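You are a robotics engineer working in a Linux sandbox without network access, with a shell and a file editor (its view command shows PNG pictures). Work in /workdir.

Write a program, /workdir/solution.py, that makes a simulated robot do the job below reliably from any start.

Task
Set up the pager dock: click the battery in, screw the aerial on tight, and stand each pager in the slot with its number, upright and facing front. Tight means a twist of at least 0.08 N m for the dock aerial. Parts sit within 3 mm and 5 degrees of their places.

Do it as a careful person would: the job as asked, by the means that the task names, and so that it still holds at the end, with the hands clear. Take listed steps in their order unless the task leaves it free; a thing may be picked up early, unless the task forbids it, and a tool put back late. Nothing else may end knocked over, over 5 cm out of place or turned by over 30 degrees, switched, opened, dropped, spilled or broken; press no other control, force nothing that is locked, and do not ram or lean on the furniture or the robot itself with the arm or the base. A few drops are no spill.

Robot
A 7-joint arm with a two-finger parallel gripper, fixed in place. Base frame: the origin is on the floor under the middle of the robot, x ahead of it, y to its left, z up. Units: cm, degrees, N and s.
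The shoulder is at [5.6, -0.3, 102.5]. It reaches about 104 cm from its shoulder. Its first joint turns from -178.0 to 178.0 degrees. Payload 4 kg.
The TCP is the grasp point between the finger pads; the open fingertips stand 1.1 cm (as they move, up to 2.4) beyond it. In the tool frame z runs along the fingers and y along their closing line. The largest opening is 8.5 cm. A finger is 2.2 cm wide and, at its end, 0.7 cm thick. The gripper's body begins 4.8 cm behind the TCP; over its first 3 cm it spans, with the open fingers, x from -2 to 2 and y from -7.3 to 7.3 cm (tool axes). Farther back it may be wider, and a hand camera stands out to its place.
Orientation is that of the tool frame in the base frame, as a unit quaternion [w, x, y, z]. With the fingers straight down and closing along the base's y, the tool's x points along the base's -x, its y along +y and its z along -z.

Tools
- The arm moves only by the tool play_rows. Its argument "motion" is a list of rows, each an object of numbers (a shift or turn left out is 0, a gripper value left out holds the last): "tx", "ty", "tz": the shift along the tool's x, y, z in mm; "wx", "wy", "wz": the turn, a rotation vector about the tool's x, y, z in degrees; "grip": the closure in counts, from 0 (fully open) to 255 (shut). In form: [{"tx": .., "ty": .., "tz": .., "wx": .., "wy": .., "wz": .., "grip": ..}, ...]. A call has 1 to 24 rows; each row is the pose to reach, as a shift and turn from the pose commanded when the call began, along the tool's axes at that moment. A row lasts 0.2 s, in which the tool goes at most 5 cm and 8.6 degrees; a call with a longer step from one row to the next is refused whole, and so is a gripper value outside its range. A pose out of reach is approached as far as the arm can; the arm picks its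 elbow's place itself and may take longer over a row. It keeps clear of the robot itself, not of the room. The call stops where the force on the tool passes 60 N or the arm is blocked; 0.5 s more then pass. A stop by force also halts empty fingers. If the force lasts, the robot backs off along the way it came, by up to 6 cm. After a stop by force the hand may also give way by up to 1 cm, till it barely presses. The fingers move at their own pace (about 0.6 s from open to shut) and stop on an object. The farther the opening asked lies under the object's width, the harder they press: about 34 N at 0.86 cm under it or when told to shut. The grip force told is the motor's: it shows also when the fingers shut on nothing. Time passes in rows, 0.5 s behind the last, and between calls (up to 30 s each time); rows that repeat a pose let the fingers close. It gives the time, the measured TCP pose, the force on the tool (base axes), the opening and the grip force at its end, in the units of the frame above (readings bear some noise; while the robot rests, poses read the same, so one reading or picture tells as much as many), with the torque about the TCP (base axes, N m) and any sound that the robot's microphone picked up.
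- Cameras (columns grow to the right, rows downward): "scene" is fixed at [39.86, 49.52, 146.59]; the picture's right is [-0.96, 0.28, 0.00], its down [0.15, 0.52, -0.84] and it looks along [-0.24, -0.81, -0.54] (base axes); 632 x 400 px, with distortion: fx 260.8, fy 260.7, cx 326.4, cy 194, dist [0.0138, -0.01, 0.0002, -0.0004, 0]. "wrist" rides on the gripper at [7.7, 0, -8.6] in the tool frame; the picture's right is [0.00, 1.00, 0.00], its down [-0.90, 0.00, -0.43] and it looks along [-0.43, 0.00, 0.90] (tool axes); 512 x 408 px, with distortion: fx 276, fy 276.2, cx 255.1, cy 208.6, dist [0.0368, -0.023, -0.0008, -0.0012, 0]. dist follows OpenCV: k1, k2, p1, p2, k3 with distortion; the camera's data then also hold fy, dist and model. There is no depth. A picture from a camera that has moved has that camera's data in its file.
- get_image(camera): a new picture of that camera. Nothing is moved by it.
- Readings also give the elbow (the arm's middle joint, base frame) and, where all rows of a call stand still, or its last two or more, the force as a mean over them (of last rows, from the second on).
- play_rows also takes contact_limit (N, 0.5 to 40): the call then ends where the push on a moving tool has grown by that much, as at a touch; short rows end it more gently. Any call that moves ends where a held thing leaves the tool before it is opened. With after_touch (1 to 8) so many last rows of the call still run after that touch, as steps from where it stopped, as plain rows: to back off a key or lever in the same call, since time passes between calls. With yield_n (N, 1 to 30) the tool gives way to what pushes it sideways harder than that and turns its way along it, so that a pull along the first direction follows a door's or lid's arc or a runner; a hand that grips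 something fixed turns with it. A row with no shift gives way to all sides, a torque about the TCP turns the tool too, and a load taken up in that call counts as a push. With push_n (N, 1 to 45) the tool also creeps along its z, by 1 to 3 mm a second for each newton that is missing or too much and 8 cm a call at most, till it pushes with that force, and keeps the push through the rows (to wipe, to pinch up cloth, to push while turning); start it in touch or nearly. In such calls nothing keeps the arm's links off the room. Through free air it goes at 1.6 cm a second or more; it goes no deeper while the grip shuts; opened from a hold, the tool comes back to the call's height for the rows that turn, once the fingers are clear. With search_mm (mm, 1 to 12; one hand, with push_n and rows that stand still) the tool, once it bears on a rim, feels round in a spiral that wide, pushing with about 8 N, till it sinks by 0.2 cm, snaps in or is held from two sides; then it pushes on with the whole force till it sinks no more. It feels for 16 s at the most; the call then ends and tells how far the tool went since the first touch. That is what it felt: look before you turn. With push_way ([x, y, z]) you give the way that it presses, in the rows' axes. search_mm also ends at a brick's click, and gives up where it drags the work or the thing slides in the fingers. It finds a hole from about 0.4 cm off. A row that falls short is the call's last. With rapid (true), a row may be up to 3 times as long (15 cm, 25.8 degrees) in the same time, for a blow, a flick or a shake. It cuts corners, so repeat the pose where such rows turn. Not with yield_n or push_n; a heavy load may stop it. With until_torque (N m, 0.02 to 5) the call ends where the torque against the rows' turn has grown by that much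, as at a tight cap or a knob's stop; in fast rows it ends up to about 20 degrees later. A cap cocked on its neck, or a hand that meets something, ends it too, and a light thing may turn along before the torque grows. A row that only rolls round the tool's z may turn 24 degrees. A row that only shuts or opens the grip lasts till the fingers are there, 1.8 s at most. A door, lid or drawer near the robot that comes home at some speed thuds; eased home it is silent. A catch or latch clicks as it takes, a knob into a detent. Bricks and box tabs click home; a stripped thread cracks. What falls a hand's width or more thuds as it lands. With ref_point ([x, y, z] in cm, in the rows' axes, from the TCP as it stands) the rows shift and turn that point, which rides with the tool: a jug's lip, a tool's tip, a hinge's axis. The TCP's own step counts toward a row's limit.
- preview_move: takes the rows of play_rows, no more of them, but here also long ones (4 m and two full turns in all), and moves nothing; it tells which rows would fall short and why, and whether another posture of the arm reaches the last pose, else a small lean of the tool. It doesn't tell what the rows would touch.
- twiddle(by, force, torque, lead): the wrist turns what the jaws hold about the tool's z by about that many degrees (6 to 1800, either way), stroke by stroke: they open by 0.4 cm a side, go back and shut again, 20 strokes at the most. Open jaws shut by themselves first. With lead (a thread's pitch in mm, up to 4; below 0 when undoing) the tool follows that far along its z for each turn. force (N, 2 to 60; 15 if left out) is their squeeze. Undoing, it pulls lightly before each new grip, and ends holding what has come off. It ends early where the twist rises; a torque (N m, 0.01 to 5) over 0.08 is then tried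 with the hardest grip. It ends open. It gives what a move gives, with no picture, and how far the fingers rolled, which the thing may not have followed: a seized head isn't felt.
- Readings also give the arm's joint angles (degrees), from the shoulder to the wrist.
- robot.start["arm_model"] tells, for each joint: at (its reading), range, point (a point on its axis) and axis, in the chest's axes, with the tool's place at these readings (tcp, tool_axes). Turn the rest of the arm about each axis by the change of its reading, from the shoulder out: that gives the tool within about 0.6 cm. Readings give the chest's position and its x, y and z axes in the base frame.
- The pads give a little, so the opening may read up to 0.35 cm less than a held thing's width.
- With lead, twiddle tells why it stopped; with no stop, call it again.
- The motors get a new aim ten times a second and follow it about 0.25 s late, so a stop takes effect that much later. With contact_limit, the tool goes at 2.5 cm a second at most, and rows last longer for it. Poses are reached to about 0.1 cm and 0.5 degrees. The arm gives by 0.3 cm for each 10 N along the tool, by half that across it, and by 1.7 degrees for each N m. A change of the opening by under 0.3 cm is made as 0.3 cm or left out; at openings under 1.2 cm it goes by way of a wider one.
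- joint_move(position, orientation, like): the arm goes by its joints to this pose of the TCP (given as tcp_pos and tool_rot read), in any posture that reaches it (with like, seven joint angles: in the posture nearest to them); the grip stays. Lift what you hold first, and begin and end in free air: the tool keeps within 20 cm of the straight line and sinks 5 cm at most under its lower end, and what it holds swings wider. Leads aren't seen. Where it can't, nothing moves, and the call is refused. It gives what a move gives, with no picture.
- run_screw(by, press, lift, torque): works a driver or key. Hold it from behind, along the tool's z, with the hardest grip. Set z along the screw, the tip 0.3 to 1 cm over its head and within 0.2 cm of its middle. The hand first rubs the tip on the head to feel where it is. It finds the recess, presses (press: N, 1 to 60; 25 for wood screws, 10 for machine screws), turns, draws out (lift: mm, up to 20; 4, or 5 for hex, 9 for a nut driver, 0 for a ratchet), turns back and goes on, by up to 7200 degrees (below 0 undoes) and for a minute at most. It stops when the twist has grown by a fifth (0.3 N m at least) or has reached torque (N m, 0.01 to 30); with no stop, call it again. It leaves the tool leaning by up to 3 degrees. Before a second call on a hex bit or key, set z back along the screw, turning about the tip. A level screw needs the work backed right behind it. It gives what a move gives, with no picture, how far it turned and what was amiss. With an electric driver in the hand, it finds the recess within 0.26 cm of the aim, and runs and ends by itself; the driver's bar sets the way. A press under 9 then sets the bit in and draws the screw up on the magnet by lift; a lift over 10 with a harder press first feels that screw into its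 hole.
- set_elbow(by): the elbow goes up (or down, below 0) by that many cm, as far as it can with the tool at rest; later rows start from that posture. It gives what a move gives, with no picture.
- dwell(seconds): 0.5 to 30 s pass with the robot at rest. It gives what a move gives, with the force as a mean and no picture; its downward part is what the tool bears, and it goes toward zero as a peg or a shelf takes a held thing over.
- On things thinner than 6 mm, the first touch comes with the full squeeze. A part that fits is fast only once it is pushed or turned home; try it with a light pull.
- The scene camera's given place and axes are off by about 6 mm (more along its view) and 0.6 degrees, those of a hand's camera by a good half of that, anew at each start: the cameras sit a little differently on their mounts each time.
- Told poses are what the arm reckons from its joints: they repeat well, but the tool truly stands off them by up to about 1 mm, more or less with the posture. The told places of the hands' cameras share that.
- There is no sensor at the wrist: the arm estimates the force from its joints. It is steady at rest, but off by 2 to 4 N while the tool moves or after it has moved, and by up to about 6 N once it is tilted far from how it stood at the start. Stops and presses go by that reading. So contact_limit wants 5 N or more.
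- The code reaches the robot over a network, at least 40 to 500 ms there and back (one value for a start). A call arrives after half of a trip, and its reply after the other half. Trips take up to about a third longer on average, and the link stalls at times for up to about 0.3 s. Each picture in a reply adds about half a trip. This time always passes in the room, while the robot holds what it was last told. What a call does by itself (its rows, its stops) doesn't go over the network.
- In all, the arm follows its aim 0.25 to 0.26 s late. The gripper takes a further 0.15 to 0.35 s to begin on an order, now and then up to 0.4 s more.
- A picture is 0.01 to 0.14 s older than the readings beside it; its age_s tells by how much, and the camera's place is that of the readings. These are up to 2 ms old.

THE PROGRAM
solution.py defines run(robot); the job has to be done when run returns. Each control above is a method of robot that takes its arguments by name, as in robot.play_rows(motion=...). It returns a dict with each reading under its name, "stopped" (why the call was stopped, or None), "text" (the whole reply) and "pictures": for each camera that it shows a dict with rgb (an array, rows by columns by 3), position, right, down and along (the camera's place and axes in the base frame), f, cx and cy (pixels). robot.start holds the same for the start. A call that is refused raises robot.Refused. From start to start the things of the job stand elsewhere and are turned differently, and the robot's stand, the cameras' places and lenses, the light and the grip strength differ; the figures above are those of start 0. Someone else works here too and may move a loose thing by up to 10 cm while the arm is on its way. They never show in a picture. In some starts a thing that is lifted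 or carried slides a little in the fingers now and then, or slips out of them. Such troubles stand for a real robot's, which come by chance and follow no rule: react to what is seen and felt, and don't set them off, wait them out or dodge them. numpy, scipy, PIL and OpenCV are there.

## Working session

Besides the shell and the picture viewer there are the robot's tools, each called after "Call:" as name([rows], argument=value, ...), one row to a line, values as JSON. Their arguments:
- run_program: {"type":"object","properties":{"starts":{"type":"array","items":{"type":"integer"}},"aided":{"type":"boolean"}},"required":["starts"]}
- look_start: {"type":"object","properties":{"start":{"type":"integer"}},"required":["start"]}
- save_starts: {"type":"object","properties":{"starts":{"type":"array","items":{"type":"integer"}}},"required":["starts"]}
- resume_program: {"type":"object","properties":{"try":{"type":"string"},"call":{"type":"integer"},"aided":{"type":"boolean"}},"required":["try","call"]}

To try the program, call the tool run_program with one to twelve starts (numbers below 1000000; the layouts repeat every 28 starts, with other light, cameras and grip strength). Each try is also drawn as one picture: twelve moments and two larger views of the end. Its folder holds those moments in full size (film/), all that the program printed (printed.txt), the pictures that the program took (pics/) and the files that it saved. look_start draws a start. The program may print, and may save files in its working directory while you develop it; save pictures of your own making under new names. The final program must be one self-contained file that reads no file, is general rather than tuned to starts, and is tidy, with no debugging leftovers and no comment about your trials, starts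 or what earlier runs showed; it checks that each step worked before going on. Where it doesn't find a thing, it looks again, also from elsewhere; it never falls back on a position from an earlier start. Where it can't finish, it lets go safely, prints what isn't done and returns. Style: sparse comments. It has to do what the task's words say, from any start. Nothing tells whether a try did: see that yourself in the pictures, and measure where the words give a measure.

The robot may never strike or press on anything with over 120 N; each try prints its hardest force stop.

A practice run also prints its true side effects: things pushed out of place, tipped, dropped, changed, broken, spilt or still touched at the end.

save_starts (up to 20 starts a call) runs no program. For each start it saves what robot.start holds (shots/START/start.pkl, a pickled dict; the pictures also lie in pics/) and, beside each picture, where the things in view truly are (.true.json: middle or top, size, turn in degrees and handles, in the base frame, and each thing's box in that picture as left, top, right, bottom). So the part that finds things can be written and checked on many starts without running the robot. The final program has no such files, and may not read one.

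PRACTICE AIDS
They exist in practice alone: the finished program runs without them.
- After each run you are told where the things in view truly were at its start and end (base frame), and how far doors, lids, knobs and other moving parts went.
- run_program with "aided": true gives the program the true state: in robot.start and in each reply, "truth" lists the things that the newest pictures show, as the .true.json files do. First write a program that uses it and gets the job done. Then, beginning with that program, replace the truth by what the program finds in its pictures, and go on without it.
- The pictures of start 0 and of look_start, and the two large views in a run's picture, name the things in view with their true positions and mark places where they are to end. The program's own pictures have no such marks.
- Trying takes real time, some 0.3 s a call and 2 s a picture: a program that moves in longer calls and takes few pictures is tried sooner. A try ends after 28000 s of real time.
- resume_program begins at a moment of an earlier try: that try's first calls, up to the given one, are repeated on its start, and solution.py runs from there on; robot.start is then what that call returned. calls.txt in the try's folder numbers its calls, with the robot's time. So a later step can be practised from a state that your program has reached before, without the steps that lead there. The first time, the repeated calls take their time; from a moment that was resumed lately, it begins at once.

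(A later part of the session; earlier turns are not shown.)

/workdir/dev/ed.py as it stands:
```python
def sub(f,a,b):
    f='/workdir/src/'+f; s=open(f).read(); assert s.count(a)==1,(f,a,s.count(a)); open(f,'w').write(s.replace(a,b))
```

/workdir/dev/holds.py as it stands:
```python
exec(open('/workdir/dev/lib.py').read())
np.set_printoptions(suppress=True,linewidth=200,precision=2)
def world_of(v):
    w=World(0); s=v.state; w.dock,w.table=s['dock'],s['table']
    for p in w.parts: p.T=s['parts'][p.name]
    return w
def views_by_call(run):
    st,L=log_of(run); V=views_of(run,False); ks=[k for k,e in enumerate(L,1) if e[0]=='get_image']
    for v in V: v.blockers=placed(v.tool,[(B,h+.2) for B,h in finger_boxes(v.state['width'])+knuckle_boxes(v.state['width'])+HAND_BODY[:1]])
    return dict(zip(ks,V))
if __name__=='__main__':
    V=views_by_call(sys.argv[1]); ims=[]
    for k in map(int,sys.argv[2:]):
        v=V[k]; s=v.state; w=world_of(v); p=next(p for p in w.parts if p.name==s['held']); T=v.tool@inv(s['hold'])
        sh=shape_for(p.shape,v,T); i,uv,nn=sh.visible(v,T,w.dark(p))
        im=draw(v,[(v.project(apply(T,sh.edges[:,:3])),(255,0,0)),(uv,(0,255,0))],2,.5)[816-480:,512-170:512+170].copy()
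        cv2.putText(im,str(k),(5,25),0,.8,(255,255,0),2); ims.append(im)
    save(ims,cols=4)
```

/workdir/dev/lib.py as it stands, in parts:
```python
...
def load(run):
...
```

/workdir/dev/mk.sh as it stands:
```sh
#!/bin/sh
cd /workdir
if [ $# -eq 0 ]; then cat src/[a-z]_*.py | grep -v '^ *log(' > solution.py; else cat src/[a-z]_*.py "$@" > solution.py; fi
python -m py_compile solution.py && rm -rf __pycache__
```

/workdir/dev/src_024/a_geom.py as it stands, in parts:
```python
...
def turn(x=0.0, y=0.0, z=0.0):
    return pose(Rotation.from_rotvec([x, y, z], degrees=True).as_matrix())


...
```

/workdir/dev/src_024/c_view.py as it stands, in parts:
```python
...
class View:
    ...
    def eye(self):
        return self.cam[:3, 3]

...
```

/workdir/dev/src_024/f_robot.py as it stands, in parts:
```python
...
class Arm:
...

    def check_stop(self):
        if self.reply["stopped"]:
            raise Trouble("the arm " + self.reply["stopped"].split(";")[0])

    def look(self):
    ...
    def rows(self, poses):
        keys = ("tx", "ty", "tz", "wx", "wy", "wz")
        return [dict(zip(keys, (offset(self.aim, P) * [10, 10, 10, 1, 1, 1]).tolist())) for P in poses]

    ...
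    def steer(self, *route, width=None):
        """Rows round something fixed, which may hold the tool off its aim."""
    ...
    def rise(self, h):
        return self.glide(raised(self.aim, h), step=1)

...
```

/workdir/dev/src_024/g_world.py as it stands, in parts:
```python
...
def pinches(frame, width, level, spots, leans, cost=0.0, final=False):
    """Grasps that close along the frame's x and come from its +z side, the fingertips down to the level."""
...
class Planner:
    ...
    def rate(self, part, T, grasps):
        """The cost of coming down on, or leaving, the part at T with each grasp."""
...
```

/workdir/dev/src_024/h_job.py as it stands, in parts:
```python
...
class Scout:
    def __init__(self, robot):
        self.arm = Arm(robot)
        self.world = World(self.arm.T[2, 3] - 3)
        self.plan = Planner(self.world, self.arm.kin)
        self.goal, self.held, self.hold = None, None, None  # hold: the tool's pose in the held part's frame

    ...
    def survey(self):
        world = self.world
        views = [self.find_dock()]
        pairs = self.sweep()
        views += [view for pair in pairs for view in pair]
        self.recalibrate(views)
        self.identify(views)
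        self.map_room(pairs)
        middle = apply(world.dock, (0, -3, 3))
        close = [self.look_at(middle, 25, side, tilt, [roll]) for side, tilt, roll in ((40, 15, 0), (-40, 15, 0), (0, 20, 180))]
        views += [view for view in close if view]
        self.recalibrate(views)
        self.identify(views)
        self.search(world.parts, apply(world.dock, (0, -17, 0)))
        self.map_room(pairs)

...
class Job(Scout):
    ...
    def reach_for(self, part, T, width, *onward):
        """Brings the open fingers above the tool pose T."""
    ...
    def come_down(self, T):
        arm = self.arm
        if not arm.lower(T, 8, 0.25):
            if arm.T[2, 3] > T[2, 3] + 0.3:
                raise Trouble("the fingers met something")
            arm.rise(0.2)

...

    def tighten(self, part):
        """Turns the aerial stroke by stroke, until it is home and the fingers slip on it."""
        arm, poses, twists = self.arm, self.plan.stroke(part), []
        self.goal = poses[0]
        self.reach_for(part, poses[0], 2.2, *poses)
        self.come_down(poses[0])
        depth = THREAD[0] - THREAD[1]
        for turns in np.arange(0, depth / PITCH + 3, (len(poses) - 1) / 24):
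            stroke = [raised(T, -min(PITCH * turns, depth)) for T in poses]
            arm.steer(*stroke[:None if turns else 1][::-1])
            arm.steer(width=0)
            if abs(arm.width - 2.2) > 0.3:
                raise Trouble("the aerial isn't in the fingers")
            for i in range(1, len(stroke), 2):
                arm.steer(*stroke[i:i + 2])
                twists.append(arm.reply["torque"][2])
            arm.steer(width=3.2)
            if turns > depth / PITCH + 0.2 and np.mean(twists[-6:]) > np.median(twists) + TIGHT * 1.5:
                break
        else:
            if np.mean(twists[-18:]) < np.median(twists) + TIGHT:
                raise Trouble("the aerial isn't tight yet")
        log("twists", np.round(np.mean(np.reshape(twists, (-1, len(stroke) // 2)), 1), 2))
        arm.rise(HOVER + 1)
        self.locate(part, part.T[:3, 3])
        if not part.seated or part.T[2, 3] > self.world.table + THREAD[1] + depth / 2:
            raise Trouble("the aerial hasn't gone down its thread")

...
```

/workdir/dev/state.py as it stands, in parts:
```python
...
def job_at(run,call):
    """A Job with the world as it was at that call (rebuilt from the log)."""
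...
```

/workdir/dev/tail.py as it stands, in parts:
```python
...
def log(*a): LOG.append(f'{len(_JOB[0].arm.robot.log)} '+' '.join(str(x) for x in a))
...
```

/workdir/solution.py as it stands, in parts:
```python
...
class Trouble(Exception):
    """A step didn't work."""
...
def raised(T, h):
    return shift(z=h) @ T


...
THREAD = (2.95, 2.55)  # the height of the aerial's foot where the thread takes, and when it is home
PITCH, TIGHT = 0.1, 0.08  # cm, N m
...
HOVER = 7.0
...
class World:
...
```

```bash
cd /workdir; cat > dev/tw3.py <<'E'
import pickle,sys,glob,numpy as np
from scipy.spatial.transform import Rotation
np.set_printoptions(suppress=True,linewidth=250,precision=2)
for d in sorted(x for a in sys.argv[1:] for x in glob.glob(f'/workdir/runs/{a}*/log.pkl')):
    st,L=pickle.load(open(d,'rb')); rows=[];cur=None;ax=None
    for n,a,r,stack,s in L:
        if s and s['parts']['aerial'] is not None and not rows: ax=s['parts']['aerial'][:3,3]
        if stack[-2:]==['tighten','steer'] or stack[-3:-1]==['tighten','steer']:
            m=a['motion']
            if 'grip' in m[0]:
                if m[0]['grip']==255: cur=[]; gf=r['gripper_force']; q=r['tool_rot']
                elif cur: rows.append(np.array(cur)); cur=None
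            elif cur is not None:
                F=np.array(r['wrist_force']); p=np.array(r['tcp_pos'])
                cur.append([r['torque'][2], r['torque'][2]+np.cross((p-ax)/100,F)[2]])
    if not rows: continue
    R=np.array([x.mean(0) for x in rows[:28]])
    b=np.median(R[:14],0)
    print(d.split('/')[3][-8:],'grip %.0f'%gf,'lean %.0f'%np.degrees(np.arccos(min(1,2*(q[1]**2+q[2]**2)-1))),'sd',np.std(R[:14],0).round(3),(R[15:]-b).T[0],(R[15:]-b).T[1])
    if 'start114' in d:
        for x in rows: print(x.T[0],x.T[1])
E
python dev/tw3.py 022 023 024 | cut -c1-260
```

```text
_start11 grip 37 lean 3 sd [0.05 0.41] [0.07 0.28 0.28] [-0.61 -0.27  0.08]
_start12 grip 40 lean 2 sd [0.04 0.34] [0.08 0.17 0.21] [-0.03  0.91  0.47]
_start13 grip 42 lean 10 sd [0.02 0.19] [0.22 0.37 0.38] [-0.11  0.49  0.31]
_start22 grip 42 lean 20 sd [0.06 0.48] [0.11 0.28 0.45] [0.7  0.56 0.36]
_start26 grip 32 lean 20 sd [0.05 0.56] [0.06 0.25 0.2 ] [ 0.59 -0.07  0.12]
_start27 grip 44 lean 20 sd [0.04 0.52] [0.21 0.4  0.47] [ 0.35 -0.15  0.12]
start100 grip 38 lean 10 sd [0.04 0.41] [0.17 0.4  0.37] [-0.    0.61  0.16]
start101 grip 41 lean 20 sd [0.05 0.28] [0.1  0.4  0.36] [0.6  0.67 0.58]
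start102 grip 38 lean 20 sd [0.07 0.24] [-0.03  0.11  0.21] [ 0.03 -0.41 -0.45]
start103 grip 34 lean 20 sd [0.06 0.53] [0.09 0.19 0.17] [ 0.4   0.46 -0.07]
start104 grip 41 lean 10 sd [0.04 0.24] [-0.01  0.07  0.19  0.16] [0.75 0.4  0.17 0.19]
start105 grip 31 lean 30 sd [0.04 0.31] [0.11 0.3  0.32] [-0.06 -0.07  0.08]
start106 grip 36 lean 20 sd [0.04 0.53] [-0.02  0.18  0.23] [0.65 0.2  0.07]
start107 grip 24 lean 20 sd [0.05 0.17] [0.12 0.14 0.18] [-0.16  0.35  0.53]
start108 grip 43 lean 10 sd [0.06 0.36] [0.08 0.24 0.28] [-0.02  0.44  0.76]
start109 grip 33 lean 0 sd [0.03 0.31] [0.04 0.27 0.23] [0.21 0.11 0.21]
start110 grip 33 lean 20 sd [0.03 0.42] [0.   0.19 0.17] [1.05 0.44 0.53]
start111 grip 38 lean 20 sd [0.04 0.35] [0.09 0.31 0.27] [0.63 0.19 0.71]
start100 grip 38 lean 10 sd [0.05 0.35] [0.09 0.33 0.46] [ 0.34 -0.1   0.41]
start112 grip 40 lean 20 sd [0.03 0.33] [0.16 0.28 0.15] [0.4  0.29 0.41]
start113 grip 39 lean 10 sd [0.03 0.29] [0.06 0.19 0.14] [0.11 0.65 0.65]
start114 grip 32 lean 40 sd [0.04 0.26] [ 0.1   0.14  0.12  0.09  0.11  0.02  0.09  0.14  0.01  0.09  0.02 -0.01  0.02] [-0.39 -0.37 -0.59 -0.42 -0.44 -0.48 -0.46 -0.43 -0.44 -0.03 -0.1  -0.23 -0.14]
[ 0.02 -0.23 -0.21] [-0.06 -0.12 -0.26]
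[-0.33 -0.04 -0.2 ] [-0.18 -0.14 -0.54]
[-0.06 -0.08 -0.1 ] [ 0.07  0.09 -0.67]
[-0.12 -0.1  -0.23] [0.19 0.13 0.35]
[-0.09 -0.1  -0.16] [-0.23 -1.02 -1.03]
[-0.11  0.   -0.08] [ 0.04 -0.29 -0.43]
[ 0.   -0.18 -0.11] [0.44 0.15 0.13]
[-0.16 -0.26  0.  ] [-0.45  0.22  0.04]
[-0.25 -0.15 -0.02] [-0.13  0.49 -1.11]
[-0.03  0.04 -0.18] [-0.07  0.29 -0.09]
[-0.32 -0.16 -0.02] [-0.83  0.29 -0.52]
[-0.11 -0.01  0.02] [-0.72  0.61 -0.82]
[-0.16 -0.23 -0.04] [ 0.06  0.58 -0.5 ]
[-0.11 -0.1  -0.14] [-0.51 -0.06 -0.87]
[-0.21 -0.21 -0.11] [0.16 0.51 0.1 ]
[-0.1  -0.11  0.13] [-0.55 -0.27 -0.97]
[-0.05  0.    0.08] [ 0.37 -1.21 -0.88]
[ 0.05  0.   -0.09] [-0.15 -1.23 -1.  ]
[ 0.   -0.13  0.01] [-0.16 -0.75 -0.93]
[-0.02 -0.09  0.05] [-0.36 -0.73 -0.82]
[-0.01 -0.16 -0.15] [-0.33 -0.41 -1.29]
[ 0.03  0.05 -0.21] [-0.52 -0.74 -0.72]
[ 0.06  0.09 -0.13] [ 0.36 -1.47 -0.78]
[-0.19  0.05 -0.23] [ 0.3  -1.35 -0.86]
[-0.08  0.02 -0.07] [ 0.35 -0.67 -0.38]
[-0.11 -0.04 -0.17] [ 0.33 -1.12 -0.12]
[-0.16 -0.11 -0.15] [ 0.28 -0.72 -0.85]
[ 0.07 -0.17 -0.22] [ 0.01 -0.61 -0.42]
[-0.17  0.07 -0.04] [ 0.12 -1.03 -1.07]
[ 0.09 -0.01  0.24] [ 0.51 -0.21 -1.01]
[0.2  0.04 0.3 ] [-0.35 -0.33 -1.28]
[0.25 0.06 0.05] [-0.08  0.27 -0.85]
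[0.42 0.05 0.15] [ 0.25 -1.23 -1.02]
[0.14 0.06 0.31] [-0.01 -0.52 -0.96]
[-0.01  0.05  0.32] [ 0.67 -0.1  -0.95]
[0.34 0.2  0.18] [-0.31 -0.27 -0.51]
[0.18 0.04 0.37] [ 0.84 -0.5  -0.79]
[0.15 0.23 0.09] [-0.2  -0.68 -0.45]
[ 0.14 -0.03  0.01] [-0.04 -0.71 -0.35]
[0.07 0.19 0.2 ] [ 0.54 -0.61 -0.1 ]
[0.07 0.07 0.11] [ 0.73 -0.75 -1.22]
[0.12 0.12 0.12] [ 0.52 -0.92 -0.89]
[-0.03  0.12  0.17] [ 0.45 -0.95 -0.28]
[0.06 0.13 0.08] [-0.15 -0.46 -0.57]
[-0.01  0.03  0.12] [-0.41 -1.09 -0.46]
[0.05 0.06 0.12] [-0.02 -0.48 -0.5 ]
[ 0.45 -0.02 -0.12] [ 1.17 -0.78 -0.14]
[0.07 0.05 0.05] [ 0.01 -1.48 -0.64]
[0.   0.14 0.11] [-0.66 -0.83 -0.94]
[0.27 0.04 0.08] [ 0.02 -0.62 -0.64]
[0.02 0.05 0.07] [-0.06 -0.56 -0.85]
[0.08 0.18 0.13] [ 0.2  -0.44  0.22]
[0.13 0.23 0.04] [-0.39 -0.47 -0.25]
[0.39 0.12 0.33] [ 0.5  -0.53 -0.86]
[0.14 0.45 0.27] [ 0.85 -0.85 -0.8 ]
start115 grip 34 lean 10 sd [0.05 0.28] [-0.01  0.15  0.08  0.19  0.21] [-0.65  0.2  -0.07 -0.24 -0.06]
start116 grip 33 lean 20 sd [0.04 0.37] [0.15 0.25 0.29] [ 0.28 -0.09 -0.08]
start117 grip 37 lean 20 sd [0.05 0.4 ] [0.12 0.34 0.32] [0.69 0.17 0.51]
start118 grip 27 lean 10 sd [0.06 0.29] [0.1 0.2 0.1] [0.27 0.35 0.38]
start119 grip 42 lean 10 sd [0.03 0.15] [0.07 0.2  0.17] [0.06 0.64 0.62]
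start120 grip 31 lean 20 sd [0.03 0.27] [0.16 0.28 0.26] [0.57 0.58 0.33]
start121 grip 30 lean 20 sd [0.04 0.27] [0.08 0.1  0.17] [0.81 0.05 0.03]
```

```bash
cd /workdir; grep -n "STUD\b\|THREAD\|PITCH\|TIGHT" src/*.py | head -8; sed -i "s/if s and s\['parts'\]\['aerial'\] is not None and not rows: ax=s\['parts'\]\['aerial'\]\[:3,3\]/if s and s['dock'] is not None and not rows: ax=(s['dock']@np.r_[STUD,0,1])[:3]/; s/^np.set_print/exec([l for l in open('\/workdir\/src\/d_parts.py') if l.startswith(('STUD','BAY, STUD'))][0])\nnp.set_print/" dev/tw3.py; grep -n "^STUD\|^BAY" src/d_parts.py; python dev/tw3.py 022 023 024 | grep start | cut -c1-260
```

```text
src/d_parts.py:4:THREAD = (2.95, 2.55)  # the height of the aerial's foot where the thread takes, and when it is home
src/d_parts.py:5:PITCH, TIGHT = 0.1, 0.08  # cm, N m
src/d_parts.py:7:BAY, STUD = (-3.0, 7.54), (5.5, 7.73)
src/d_parts.py:58:    return Shape(outline(ring(0.77, 2.45, 6, 30) + [*STUD, 0], YELLOW, 1), np.concatenate(rims), solids)
src/e_find.py:94:    plan[np.hypot(x - STUD[0], y - STUD[1]) < 0.8] = (0.6, 1.5)
src/e_find.py:109:    return T if share > least and view.sees(apply(T, [(*STUD, 3), (*BAY, 3), (0, -4, 4)])).all() else None
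src/g_world.py:65:    seats = [shift(*STUD, THREAD[0]) @ R for R in spins]
src/g_world.py:66:    part = Part("aerial", AERIAL_BOXES, aerial_shape, AERIAL_COAT, grasps, [np.eye(4), AERIAL_LYING], seats, STUD_TOP - THREAD[0])
7:BAY, STUD = (-3.0, 7.54), (5.5, 7.73)
_start11 grip 37 lean 3 sd [0.05 0.05] [0.07 0.28 0.28] [0.07 0.28 0.27]
_start12 grip 40 lean 2 sd [0.04 0.04] [0.08 0.17 0.21] [0.08 0.18 0.21]
_start13 grip 42 lean 10 sd [0.02 0.02] [0.22 0.37 0.38] [0.22 0.37 0.38]
_start22 grip 42 lean 20 sd [0.06 0.06] [0.11 0.28 0.45] [0.11 0.27 0.45]
_start26 grip 32 lean 20 sd [0.05 0.05] [0.06 0.25 0.2 ] [0.06 0.26 0.22]
_start27 grip 44 lean 20 sd [0.04 0.04] [0.21 0.4  0.47] [0.22 0.41 0.48]
start100 grip 38 lean 10 sd [0.04 0.04] [0.17 0.4  0.37] [0.17 0.4  0.37]
start101 grip 41 lean 20 sd [0.05 0.05] [0.1  0.4  0.36] [0.11 0.4  0.36]
start102 grip 38 lean 20 sd [0.07 0.08] [-0.03  0.11  0.21] [-0.03  0.12  0.22]
start103 grip 34 lean 20 sd [0.06 0.06] [0.09 0.19 0.17] [0.1  0.2  0.18]
start104 grip 41 lean 10 sd [0.04 0.04] [-0.01  0.07  0.19  0.16] [-0.01  0.07  0.19  0.16]
start105 grip 31 lean 30 sd [0.04 0.04] [0.11 0.3  0.32] [0.13 0.31 0.34]
start106 grip 36 lean 20 sd [0.04 0.04] [-0.02  0.18  0.23] [-0.01  0.2   0.25]
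start107 grip 24 lean 20 sd [0.05 0.05] [0.12 0.14 0.18] [0.13 0.15 0.19]
start108 grip 43 lean 10 sd [0.06 0.06] [0.08 0.24 0.28] [0.09 0.25 0.28]
start109 grip 33 lean 0 sd [0.03 0.03] [0.04 0.27 0.23] [0.04 0.27 0.23]
start110 grip 33 lean 20 sd [0.03 0.03] [0.   0.19 0.17] [0.01 0.19 0.17]
start111 grip 38 lean 20 sd [0.04 0.04] [0.09 0.31 0.27] [0.09 0.32 0.27]
start100 grip 38 lean 10 sd [0.05 0.05] [0.09 0.33 0.46] [0.09 0.33 0.46]
start112 grip 40 lean 20 sd [0.03 0.03] [0.16 0.28 0.15] [0.16 0.28 0.14]
start113 grip 39 lean 10 sd [0.03 0.03] [0.06 0.19 0.14] [0.06 0.18 0.14]
start114 grip 32 lean 40 sd [0.04 0.05] [ 0.1   0.14  0.12  0.09  0.11  0.02  0.09  0.14  0.01  0.09  0.02 -0.01  0.02] [ 0.11  0.15  0.12  0.1   0.12  0.03  0.09  0.15 -0.01  0.09  0.01 -0.02  0.02]
start115 grip 34 lean 10 sd [0.05 0.05] [-0.01  0.15  0.08  0.19  0.21] [-0.01  0.16  0.08  0.19  0.21]
start116 grip 33 lean 20 sd [0.04 0.05] [0.15 0.25 0.29] [0.16 0.25 0.31]
start117 grip 37 lean 20 sd [0.05 0.05] [0.12 0.34 0.32] [0.13 0.34 0.33]
start118 grip 27 lean 10 sd [0.06 0.06] [0.1 0.2 0.1] [0.1 0.2 0.1]
start119 grip 42 lean 10 sd [0.03 0.03] [0.07 0.2  0.17] [0.07 0.19 0.17]
start120 grip 31 lean 20 sd [0.03 0.03] [0.16 0.28 0.26] [0.17 0.28 0.26]
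start121 grip 30 lean 20 sd [0.04 0.04] [0.08 0.1  0.17] [0.09 0.11 0.2 ]
```

```bash
cd /workdir; cat > dev/tw4.py <<'E'
import pickle,sys,glob,numpy as np
np.set_printoptions(suppress=True,linewidth=250,precision=2)
for d in sorted(x for a in sys.argv[1:] for x in glob.glob(f'/workdir/runs/{a}*/log.pkl')):
    st,L=pickle.load(open(d,'rb')); rows=[];cur=None;last=None;G=[]
    for n,a,r,stack,s in L:
        if stack[-2:]==['tighten','steer'] or stack[-3:-1]==['tighten','steer']:
            m=a['motion']
            if 'grip' in m[0]:
                if m[0]['grip']==255: cur=[]; gf=r['gripper_force']; G.append(gf)
                elif cur: rows.append(cur[-1]-r['torque'][2]); cur=None
            elif cur is not None: cur.append(r['torque'][2])
    if not rows: continue
    print(d.split('/')[3][-8:],'grip %.0f'%gf,'sd %.3f'%np.std(rows[:14]),np.array(rows[8:32]))
    if 'start114' in d: print(np.array(G))
E
python dev/tw4.py 023 024; grep -n "AERIAL_BOXES =" -A3 src/d_parts.py
```

```text
start100 grip 38 sd 0.045 [-0.08  0.04  0.03 -0.02  0.03 -0.01  0.03  0.4   0.33  0.42]
start101 grip 41 sd 0.080 [-0.05  0.02 -0.02 -0.07  0.22  0.18  0.01  0.29  0.38  0.5 ]
start102 grip 38 sd 0.074 [ 0.01  0.07  0.03 -0.08  0.01  0.06  0.06  0.17  0.17  0.13]
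start103 grip 34 sd 0.128 [0.02 0.22 0.28 0.24 0.08 0.07 0.07 0.12 0.17 0.37]
start104 grip 41 sd 0.042 [-0.04 -0.01  0.04  0.06 -0.05  0.06 -0.02  0.13  0.22  0.17  0.22]
start105 grip 31 sd 0.041 [-0.02  0.04  0.03  0.02  0.01  0.09  0.13  0.27  0.19  0.27]
start106 grip 36 sd 0.081 [ 0.04 -0.07  0.12 -0.11  0.15  0.   -0.02  0.08  0.19  0.22]
start107 grip 24 sd 0.083 [-0.06  0.02 -0.07  0.12 -0.09  0.05 -0.06  0.22 -0.06  0.18]
start108 grip 43 sd 0.025 [0.03 0.05 0.05 0.02 0.04 0.05 0.04 0.32 0.19 0.32]
start109 grip 33 sd 0.042 [-0.03 -0.01  0.02 -0.02 -0.16 -0.05  0.    0.11  0.24  0.16]
start110 grip 33 sd 0.092 [-0.12  0.06  0.06  0.12  0.28  0.08  0.29  0.02  0.14  0.29]
start111 grip 38 sd 0.084 [-0.06 -0.02  0.   -0.11 -0.02  0.11 -0.05  0.21  0.41  0.31]
start100 grip 38 sd 0.040 [ 0.07  0.02 -0.01  0.01  0.06  0.    0.01  0.5   0.36  0.39]
start112 grip 40 sd 0.098 [-0.06 -0.03 -0.13 -0.05  0.01  0.21  0.05  0.49  0.32  0.24]
start113 grip 39 sd 0.044 [ 0.07  0.01 -0.01  0.03 -0.04 -0.01 -0.01  0.28  0.27  0.23]
start114 grip 32 sd 0.091 [ 0.11 -0.1   0.11  0.11  0.07  0.06  0.18  0.21  0.15  0.1   0.14  0.1   0.06 -0.12  0.07 -0.03  0.13  0.1   0.01  0.15 -0.02  0.28  0.34  0.31]
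[31.4 31.6 31.5 31.7 31.6 31.8 31.6 32.4 31.2 31.8 32.  32.3 31.5 32.1 32.4 31.9 32.3 32.3 31.9 31.8 32.3 31.3 31.4 31.8 31.7 31.9 32.3 32.3 31.4 31.9 32.1 31.6 32.6 31.7 32.  31.2 31.5 31.8 31.5 31.9 31.7 31.6 32.1 31.8 32.2 31.8 32.  32.2 31.7
 31.4 32.1 31.6 32.1 32.  31.7]
start115 grip 34 sd 0.093 [-0.08 -0.1   0.09  0.    0.26  0.07  0.17  0.08  0.19  0.1   0.2   0.19]
start116 grip 33 sd 0.053 [-0.01 -0.01 -0.02  0.03 -0.06 -0.16 -0.01  0.27  0.14  0.21]
start117 grip 37 sd 0.060 [-0.01  0.    0.01 -0.01  0.08  0.   -0.11  0.24  0.31  0.2 ]
start118 grip 27 sd 0.062 [ 0.02  0.13 -0.11 -0.03  0.03 -0.06  0.11  0.25  0.3   0.25]
start119 grip 42 sd 0.059 [-0.01  0.04  0.    0.03  0.02  0.19  0.01  0.18  0.21  0.18]
start120 grip 31 sd 0.071 [-0.05 -0.16 -0.1  -0.02  0.11  0.02 -0.04  0.2   0.28  0.31]
start121 grip 30 sd 0.050 [ 0.05 -0.13 -0.01  0.04 -0.08  0.04  0.01  0.18  0.04  0.13]
13:AERIAL_BOXES = [box((-1.05, 1.05), (-1.05, 1.05), (0, 2)), box((-0.5, 0.5), (-0.5, 0.5), (2, 7))]
14-AERIAL_LYING = shift(z=1.09) @ turn(x=-97)  # on its side, the tip towards +y
15-LABEL = np.array(rectangle((-1.65, 1.65), (-0.27, 3.08), 0.75))
16-RED_BAR = np.array(rectangle((-1.83, 1.83), (3.48, 4.16), 0.75))
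```

```bash
cd /workdir; cat dev/state.py; grep -n "twists\|TROUBLE" runs/024_start114/log.txt | cut -c1-200; python - <<'E'
import pickle
st,L=pickle.load(open('/workdir/runs/024_start114/log.pkl','rb'))
print([i for i,x in enumerate(L) if 'tighten' in x[3]][:3])
E
```

```text
exec(open('/workdir/dev/holds.py').read().split("if __name__")[0])
def job_at(run,call):
    """A Job with the world as it was at that call (rebuilt from the log)."""
    st,L=log_of(run); V=views_by_call(run)
    class R:
        start=st; Refused=Exception
    j=Job(R); sw=[v for v in V.values() if 'sweep' in v.stack]; s0=next(v.state for v in V.values() if 'survey' not in v.stack)
    for v in sw: v.cam=v.told@s0['mount']
    def put(s):
        j.world.dock,j.world.table,j.arm.mount=s['dock'],s['table'],s['mount']
        for p in j.world.parts: p.T=s['parts'][p.name]
    put(s0); j.map_room(list(zip(sw[::2],sw[1::2])))
    s=V[max(k for k in V if k<=call)].state; put(s)
    j.arm.note(next(e[2] for e in L[:call][::-1] if 'tcp_pos' in e[2]))
    if s['held']: j.held=next(p for p in j.world.parts if p.name==s['held']); j.hold=s['hold']
    return j,V,L
17:251 TROUBLE the aerial isn't tight yet
21:420 twists [0.11 0.18 0.12 0.21 0.17 0.12 0.24 0.2  0.16 0.04 0.15 0.08 0.12 0.09 0.09 0.05 0.08 0.1  0.06 0.08 0.13 0.05 0.13 0.13 0.28 0.29]
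[72, 73, 74]
```

```bash
cd /workdir; cat > /tmp/s.py <<'E'
exec(open('/workdir/dev/state.py').read())
j,V,L=job_at('024_start114',72)
part=j.world.aerial; self=j.plan
grasps=pinches(np.eye(4), 2.2, 0.4, (0,), (0, 10, 20, 30, 40))
spins = [self.world.dock @ part.seats[0] @ turn(z=-a) for a in range(0, 360, 15)]
costs = np.array([self.rate(part, S, grasps) for S in spins]) + [g.cost for g in grasps]
print(costs.T.round(1))
print(j.world.dock[:3,3])
E
(ulimit -v 2800000; UPTO=72 timeout 300 python /tmp/s.py)
```

```text
[[inf inf inf inf inf inf inf inf inf inf inf inf inf inf inf inf inf inf inf inf inf inf inf inf]
 [inf inf inf inf inf inf inf inf inf inf inf inf inf inf inf inf inf inf inf inf inf inf inf inf]
 [inf inf inf inf inf inf inf inf inf inf inf inf inf inf inf inf inf inf inf inf inf inf inf inf]
 [inf inf inf inf inf inf inf inf inf inf inf inf inf inf inf inf inf inf inf inf inf inf inf inf]
 [inf inf inf inf inf inf inf inf inf 2.2 1.1 1.5 2.3 1.2 1.3 2.7 inf inf inf inf inf inf inf inf]
 [inf inf inf inf inf inf inf inf inf 2.2 1.1 0.8 0.7 0.8 1.3 2.7 inf inf inf inf inf inf inf inf]
 [inf inf inf inf inf inf inf inf 2.2 1.2 1.2 1.4 2.1 1.2 1.2 1.2 3.  inf inf inf inf inf inf inf]
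 [inf inf inf inf inf inf inf inf 2.2 1.2 1.2 1.1 0.9 1.1 1.2 1.2 3.  inf inf inf inf inf inf inf]
 [inf inf inf inf inf inf inf inf 1.6 1.6 1.6 1.4 2.  1.5 1.6 1.6 2.3 inf inf inf inf inf inf inf]
 [inf inf inf inf inf inf inf inf 1.6 1.6 1.6 1.4 1.4 1.5 1.6 1.6 1.8 inf inf inf inf inf inf inf]]
[ 14.03 -65.52  90.95]
```

```bash
cd /workdir; python - <<'E'
import pickle,numpy as np
np.set_printoptions(suppress=True,linewidth=250,precision=2)
st,L=pickle.load(open('/workdir/runs/024_start114/log.pkl','rb'))
cur=None
for i,(n,a,r,stack,s) in enumerate(L):
    if stack[-2:]==['tighten','steer']:
        m=a['motion']
        if 'grip' in m[0]:
            if m[0]['grip']==255: cur=[]; r0=r
            elif cur:
                print(i,r0['tcp_pos'],r0['width'],cur[-1]['tcp_pos'],[c['width'] for c in cur],[round(c['gripper_force']) for c in cur],'rel %.2f'%(cur[-1]['torque'][2]-r['torque'][2]),np.mean([c['wrist_force'] for c in cur],0), [l for c in cur for l in c['text'].splitlines() if 'heard' in l]); cur=None
        elif cur is not None: cur.append(r)
E
```

```text
82 [8.09, -72.78, 96.93] 2.16 [8.9, -72.75, 96.87] [2.16, 2.16, 2.16] [32, 32, 32] rel -0.08 [ 0.03  0.03 -0.8 ] []
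88 [8.1, -72.79, 96.85] 2.16 [8.84, -72.76, 96.81] [2.16, 2.16, 2.16] [32, 32, 32] rel 0.03 [-1.53 -0.33 -1.33] []
94 [8.06, -72.74, 96.85] 2.16 [8.9, -72.71, 96.81] [2.16, 2.16, 2.16] [32, 32, 32] rel 0.06 [-1.63 -0.4  -1.77] []
100 [8.11, -72.78, 96.81] 2.16 [8.8, -72.74, 96.76] [2.16, 2.16, 2.16] [32, 32, 32] rel -0.03 [-2.23 -2.33 -1.13] []
106 [8.05, -72.7, 96.83] 2.16 [8.87, -72.68, 96.77] [2.16, 2.16, 2.16] [32, 32, 32] rel -0.10 [-2.2   1.33 -2.5 ] []
112 [8.06, -72.73, 96.8] 2.16 [8.85, -72.69, 96.77] [2.16, 2.16, 2.16] [32, 32, 32] rel 0.23 [-2.97 -0.73 -2.13] []
118 [8.11, -72.75, 96.7] 2.16 [8.8, -72.71, 96.61] [2.16, 2.16, 2.16] [32, 32, 32] rel 0.08 [-4.   -2.97 -0.87] []
124 [8.04, -72.68, 96.76] 2.16 [8.82, -72.65, 96.72] [2.16, 2.16, 2.16] [32, 32, 31] rel -0.01 [-1.47 -0.93 -1.6 ] []
130 [8.04, -72.66, 96.73] 2.16 [8.84, -72.64, 96.69] [2.16, 2.16, 2.16] [32, 32, 32] rel 0.11 [-1.2  -0.13 -1.9 ] []
136 [8.08, -72.69, 96.7] 2.16 [8.82, -72.62, 96.65] [2.16, 2.16, 2.16] [32, 32, 32] rel -0.10 [-2.43 -1.43 -1.1 ] []
142 [8.05, -72.62, 96.7] 2.16 [8.82, -72.63, 96.66] [2.16, 2.16, 2.16] [31, 32, 32] rel 0.11 [-2.07 -0.27 -0.97] []
148 [8.04, -72.64, 96.67] 2.16 [8.83, -72.6, 96.6] [2.16, 2.16, 2.16] [32, 31, 31] rel 0.11 [-2.3  -0.03 -1.27] []
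154 [8.06, -72.64, 96.59] 2.16 [8.8, -72.61, 96.53] [2.16, 2.16, 2.16] [32, 32, 32] rel 0.07 [-2.47 -1.77 -1.2 ] []
160 [8.03, -72.57, 96.59] 2.16 [8.82, -72.6, 96.57] [2.16, 2.16, 2.16] [32, 31, 32] rel 0.06 [-2.53  0.17 -1.63] []
166 [8.04, -72.56, 96.56] 2.16 [8.82, -72.57, 96.51] [2.16, 2.16, 2.16] [32, 32, 32] rel 0.18 [-1.7  -2.3  -2.43] []
172 [8.0, -72.54, 96.6] 2.16 [8.84, -72.55, 96.56] [2.16, 2.16, 2.16] [32, 32, 31] rel 0.21 [-3.    0.7  -1.03] []
178 [8.03, -72.58, 96.52] 2.16 [8.92, -72.45, 96.51] [2.16, 2.16, 2.16] [32, 32, 32] rel 0.15 [-2.43  1.03 -0.57] []
184 [8.04, -72.57, 96.52] 2.16 [8.91, -72.48, 96.56] [2.16, 2.16, 2.16] [32, 32, 32] rel 0.10 [-2.1   1.87 -0.93] []
190 [8.03, -72.57, 96.57] 2.16 [8.93, -72.44, 96.56] [2.16, 2.16, 2.16] [31, 32, 32] rel 0.14 [-2.6   0.93 -1.83] []
196 [8.01, -72.55, 96.53] 2.16 [8.96, -72.45, 96.5] [2.16, 2.16, 2.16] [32, 32, 32] rel 0.10 [-2.23  1.23 -1.47] []
202 [8.01, -72.55, 96.56] 2.16 [8.98, -72.39, 96.55] [2.16, 2.16, 2.16] [32, 32, 32] rel 0.06 [-1.73  1.3  -1.63] []
208 [8.02, -72.53, 96.57] 2.16 [8.97, -72.41, 96.55] [2.16, 2.16, 2.16] [32, 32, 32] rel -0.12 [-1.57  1.53 -0.83] []
214 [8.01, -72.53, 96.58] 2.16 [8.97, -72.38, 96.58] [2.16, 2.16, 2.16] [31, 32, 32] rel 0.07 [-2.13  1.37 -0.33] []
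220 [7.95, -72.45, 96.56] 2.16 [9.0, -72.37, 96.56] [2.16, 2.16, 2.16] [32, 32, 32] rel -0.03 [ 0.87  2.23 -0.43] []
226 [7.93, -72.46, 96.59] 2.16 [8.99, -72.35, 96.56] [2.16, 2.16, 2.16] [32, 32, 32] rel 0.13 [-1.43  0.07 -0.27] []
232 [7.97, -72.47, 96.56] 2.16 [8.99, -72.33, 96.52] [2.16, 2.16, 2.16] [32, 32, 31] rel 0.10 [-0.17  0.63 -1.57] []
238 [7.94, -72.45, 96.52] 2.16 [9.02, -72.32, 96.51] [2.16, 2.16, 2.16] [32, 32, 32] rel 0.01 [-0.    1.07 -1.17] []
244 [7.94, -72.44, 96.55] 2.16 [9.05, -72.3, 96.53] [2.16, 2.16, 2.16] [32, 32, 32] rel 0.15 [-0.97  0.43 -1.27] []
250 [7.96, -72.47, 96.54] 2.16 [9.04, -72.27, 96.54] [2.16, 2.16, 2.16] [32, 32, 32] rel -0.02 [-1.5   1.57 -1.33] []
269 [8.04, -72.29, 96.86] 2.2 [9.11, -72.51, 96.87] [2.2, 2.2, 2.2] [32, 32, 32] rel 0.28 [-0.4   1.07 -1.7 ] []
275 [8.03, -72.27, 96.84] 2.2 [9.11, -72.52, 96.83] [2.2, 2.2, 2.2] [31, 32, 31] rel 0.34 [-1.9   2.17 -1.17] []
281 [8.04, -72.24, 96.78] 2.2 [9.18, -72.51, 96.79] [2.2, 2.2, 2.2] [32, 32, 32] rel 0.31 [-1.5   0.57 -1.23] []
287 [8.06, -72.29, 96.62] 2.2 [9.2, -72.46, 96.65] [2.2, 2.2, 2.2] [32, 32, 32] rel 0.24 [-2.13  2.23 -0.93] []
293 [8.05, -72.29, 96.67] 2.2 [9.07, -72.54, 96.7] [2.2, 2.2, 2.2] [31, 32, 32] rel 0.33 [ 0.6   2.67 -1.77] []
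299 [8.03, -72.27, 96.59] 2.2 [9.16, -72.48, 96.62] [2.2, 2.2, 2.2] [32, 32, 32] rel 0.22 [-0.1   0.87 -1.  ] []
305 [8.03, -72.23, 96.53] 2.2 [9.16, -72.48, 96.57] [2.2, 2.2, 2.2] [32, 32, 32] rel 0.25 [-1.8  1.4 -0.2] []
311 [8.04, -72.18, 96.48] 2.2 [9.15, -72.49, 96.53] [2.2, 2.2, 2.2] [32, 32, 31] rel 0.21 [-0.3   1.13 -0.8 ] []
317 [8.05, -72.23, 96.48] 2.2 [9.18, -72.46, 96.53] [2.2, 2.2, 2.2] [32, 32, 32] rel 0.24 [-0.43  1.97 -0.73] []
323 [8.0, -72.16, 96.52] 2.2 [9.17, -72.45, 96.55] [2.2, 2.2, 2.2] [32, 32, 32] rel 0.18 [ 0.27  1.6  -0.1 ] []
329 [8.01, -72.18, 96.51] 2.2 [9.22, -72.44, 96.5] [2.2, 2.2, 2.2] [32, 31, 31] rel 0.34 [0.13 0.83 0.7 ] []
335 [8.01, -72.16, 96.44] 2.2 [9.19, -72.46, 96.48] [2.2, 2.2, 2.2] [32, 32, 32] rel 0.27 [0.33 1.97 0.1 ] []
341 [8.01, -72.18, 96.43] 2.2 [9.22, -72.43, 96.46] [2.2, 2.2, 2.2] [31, 32, 32] rel 0.29 [0.73 2.33 0.03] []
347 [8.03, -72.19, 96.37] 2.2 [9.23, -72.42, 96.41] [2.2, 2.2, 2.2] [32, 32, 32] rel 0.30 [ 0.47  1.47 -1.1 ] []
353 [7.99, -72.16, 96.28] 2.2 [9.22, -72.43, 96.37] [2.2, 2.2, 2.2] [32, 32, 32] rel 0.18 [ 0.9   2.13 -1.73] []
359 [7.96, -72.14, 96.33] 2.2 [9.22, -72.4, 96.34] [2.2, 2.2, 2.2] [32, 32, 32] rel 0.25 [0.87 2.9  2.67] []
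365 [7.96, -72.14, 96.26] 2.2 [9.22, -72.42, 96.31] [2.2, 2.2, 2.2] [32, 32, 32] rel 0.25 [ 0.93  1.9  -1.57] []
371 [7.99, -72.15, 96.18] 2.2 [9.22, -72.4, 96.26] [2.2, 2.2, 2.2] [32, 32, 32] rel 0.14 [-0.27  0.   -1.8 ] []
377 [7.97, -72.11, 96.29] 2.2 [9.24, -72.4, 96.33] [2.2, 2.2, 2.2] [32, 32, 32] rel 0.29 [ 0.57  3.   -0.2 ] []
383 [7.95, -72.12, 96.25] 2.2 [9.23, -72.37, 96.28] [2.2, 2.2, 2.2] [32, 32, 32] rel 0.13 [0.33 3.37 1.2 ] []
389 [7.95, -72.1, 96.23] 2.2 [9.28, -72.36, 96.28] [2.2, 2.2, 2.2] [32, 32, 32] rel 0.29 [-0.5   1.77  0.57] []
395 [7.99, -72.16, 96.21] 2.2 [9.24, -72.36, 96.27] [2.2, 2.2, 2.2] [32, 32, 31] rel 0.23 [ 1.2   2.47 -0.63] []
401 [7.95, -72.1, 96.21] 2.2 [9.25, -72.37, 96.24] [2.2, 2.2, 2.2] [32, 32, 32] rel 0.24 [ 0.3   0.63 -0.5 ] []
407 [8.0, -72.15, 96.25] 2.2 [9.32, -72.31, 96.26] [2.2, 2.2, 2.2] [32, 32, 31] rel 0.29 [0.33 1.97 1.03] []
413 [7.97, -72.09, 96.17] 2.2 [9.21, -72.32, 96.22] [2.2, 2.2, 2.2] [31, 32, 32] rel 0.25 [-0.63  1.83 -2.  ] []
419 [7.93, -72.07, 96.17] 2.2 [9.17, -72.31, 96.26] [2.2, 2.2, 2.2] [32, 31, 32] rel 0.32 [-1.8   1.23  0.47] []
```

```bash
cd /workdir; python - <<'E'
exec(open('/workdir/dev/ed.py').read())
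sub('f_robot.py','''    def check_stop(self):
        if self.reply["stopped"]:
''','''    def check_stop(self):
        """Gives up on a stop, unless the arm only kept clear of the robot itself and may try another way."""
        if self.reply["stopped"] and "robot's body" not in self.reply["stopped"]:
''')
sub('h_job.py','World(self.arm.T[2, 3] - 3)','World(self.arm.T[2, 3] - 4)')
sub('h_job.py','''        world = self.world
        self.survey()
        for part in 2''','''        world = self.world
        for last in (False, False, True):
            try:
                self.survey()
                break
            except (Trouble, self.arm.robot.Refused) as trouble:
                if last:
                    raise
                print(f"Trouble: {trouble}.")
        for part in 2''')
s=open('src/h_job.py').read()
a=s.index('    def tighten(self, part):'); b=s.index('        arm.rise(HOVER + 1)\n')
s=s[:a]+'''    def sweep_round(self, stroke):
        """Makes a stroke round the aerial; gives the mean twist that is read."""
        twists = []
        for i in range(1, len(stroke), 2):
            self.arm.steer(*stroke[i:i + 2])
            twists.append(self.arm.reply["torque"][2])
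        return np.mean(twists)

    def tighten(self, part):
        """Turns the aerial stroke by stroke, until it is home and the fingers slip on it."""
        arm, poses, idle, twists = self.arm, self.plan.stroke(part), [], []
        self.goal = poses[0]
        self.reach_for(part, poses[0], 2.2, *poses)
        self.come_down(poses[0])
        arm.steer(poses[0])
        for _ in range(6):  # strokes with open fingers tell the reading's offset
            idle.append(self.sweep_round(poses))
            arm.steer(*poses[::-1])
        depth = THREAD[0] - THREAD[1]
        for turns in np.arange(0, depth / PITCH + 3, (len(poses) - 1) / 24):
            stroke = [raised(T, -min(PITCH * turns, depth)) for T in poses]
            if turns:
                arm.steer(*stroke[::-1])
            arm.steer(width=0)
            if abs(arm.width - 2.2) > 0.3:
                raise Trouble("the aerial isn't in the fingers")
            twists.append(self.sweep_round(stroke) - np.mean(idle))
            arm.steer(width=3.2)
            if turns > depth / PITCH + 0.2 and np.mean(twists[-2:]) > 2 * TIGHT:
                break
        else:
            if np.mean(twists[-6:]) < 1.25 * TIGHT:
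                raise Trouble("the aerial isn't tight yet")
        log("twists", np.round(idle, 2), np.round(twists, 2))
'''+s[b:]
open('src/h_job.py','w').write(s)
E
cat > dev/probe.py <<'E'

def _work(self):
    self.survey(); print('survey ok', sum(p.T is not None for p in self.world.parts), self.arm.reply['t'])
Job.work=_work
E
dev/mk.sh dev/tail.py dev/probe.py; sed -n '/def work/,/^def run/p' solution.py | head -20
```

```text
    def work(self):
        world = self.world
        for last in (False, False, True):
            try:
                self.survey()
                break
            except (Trouble, self.arm.robot.Refused) as trouble:
                if last:
                    raise
                print(f"Trouble: {trouble}.")
        for part in 2 * ([world.battery, world.aerial] + [world.pagers[n] for n in (4, 8, 3, 7, 2, 6, 1, 5)]):
            self.place(part)
        self.travel(raised(self.arm.T, 8))


def run(robot):
```

```bash
cd /workdir; python - <<'E'
exec(open('/workdir/dev/ed.py').read())
sub('h_job.py','''        arm.steer(poses[0])
        for _ in range(6):''','''        arm.steer(poses[0])
        arm.steer(width=3.2)
        for _ in range(6):''')
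E
dev/mk.sh dev/tail.py dev/probe.py
```

```text
(no output)
```

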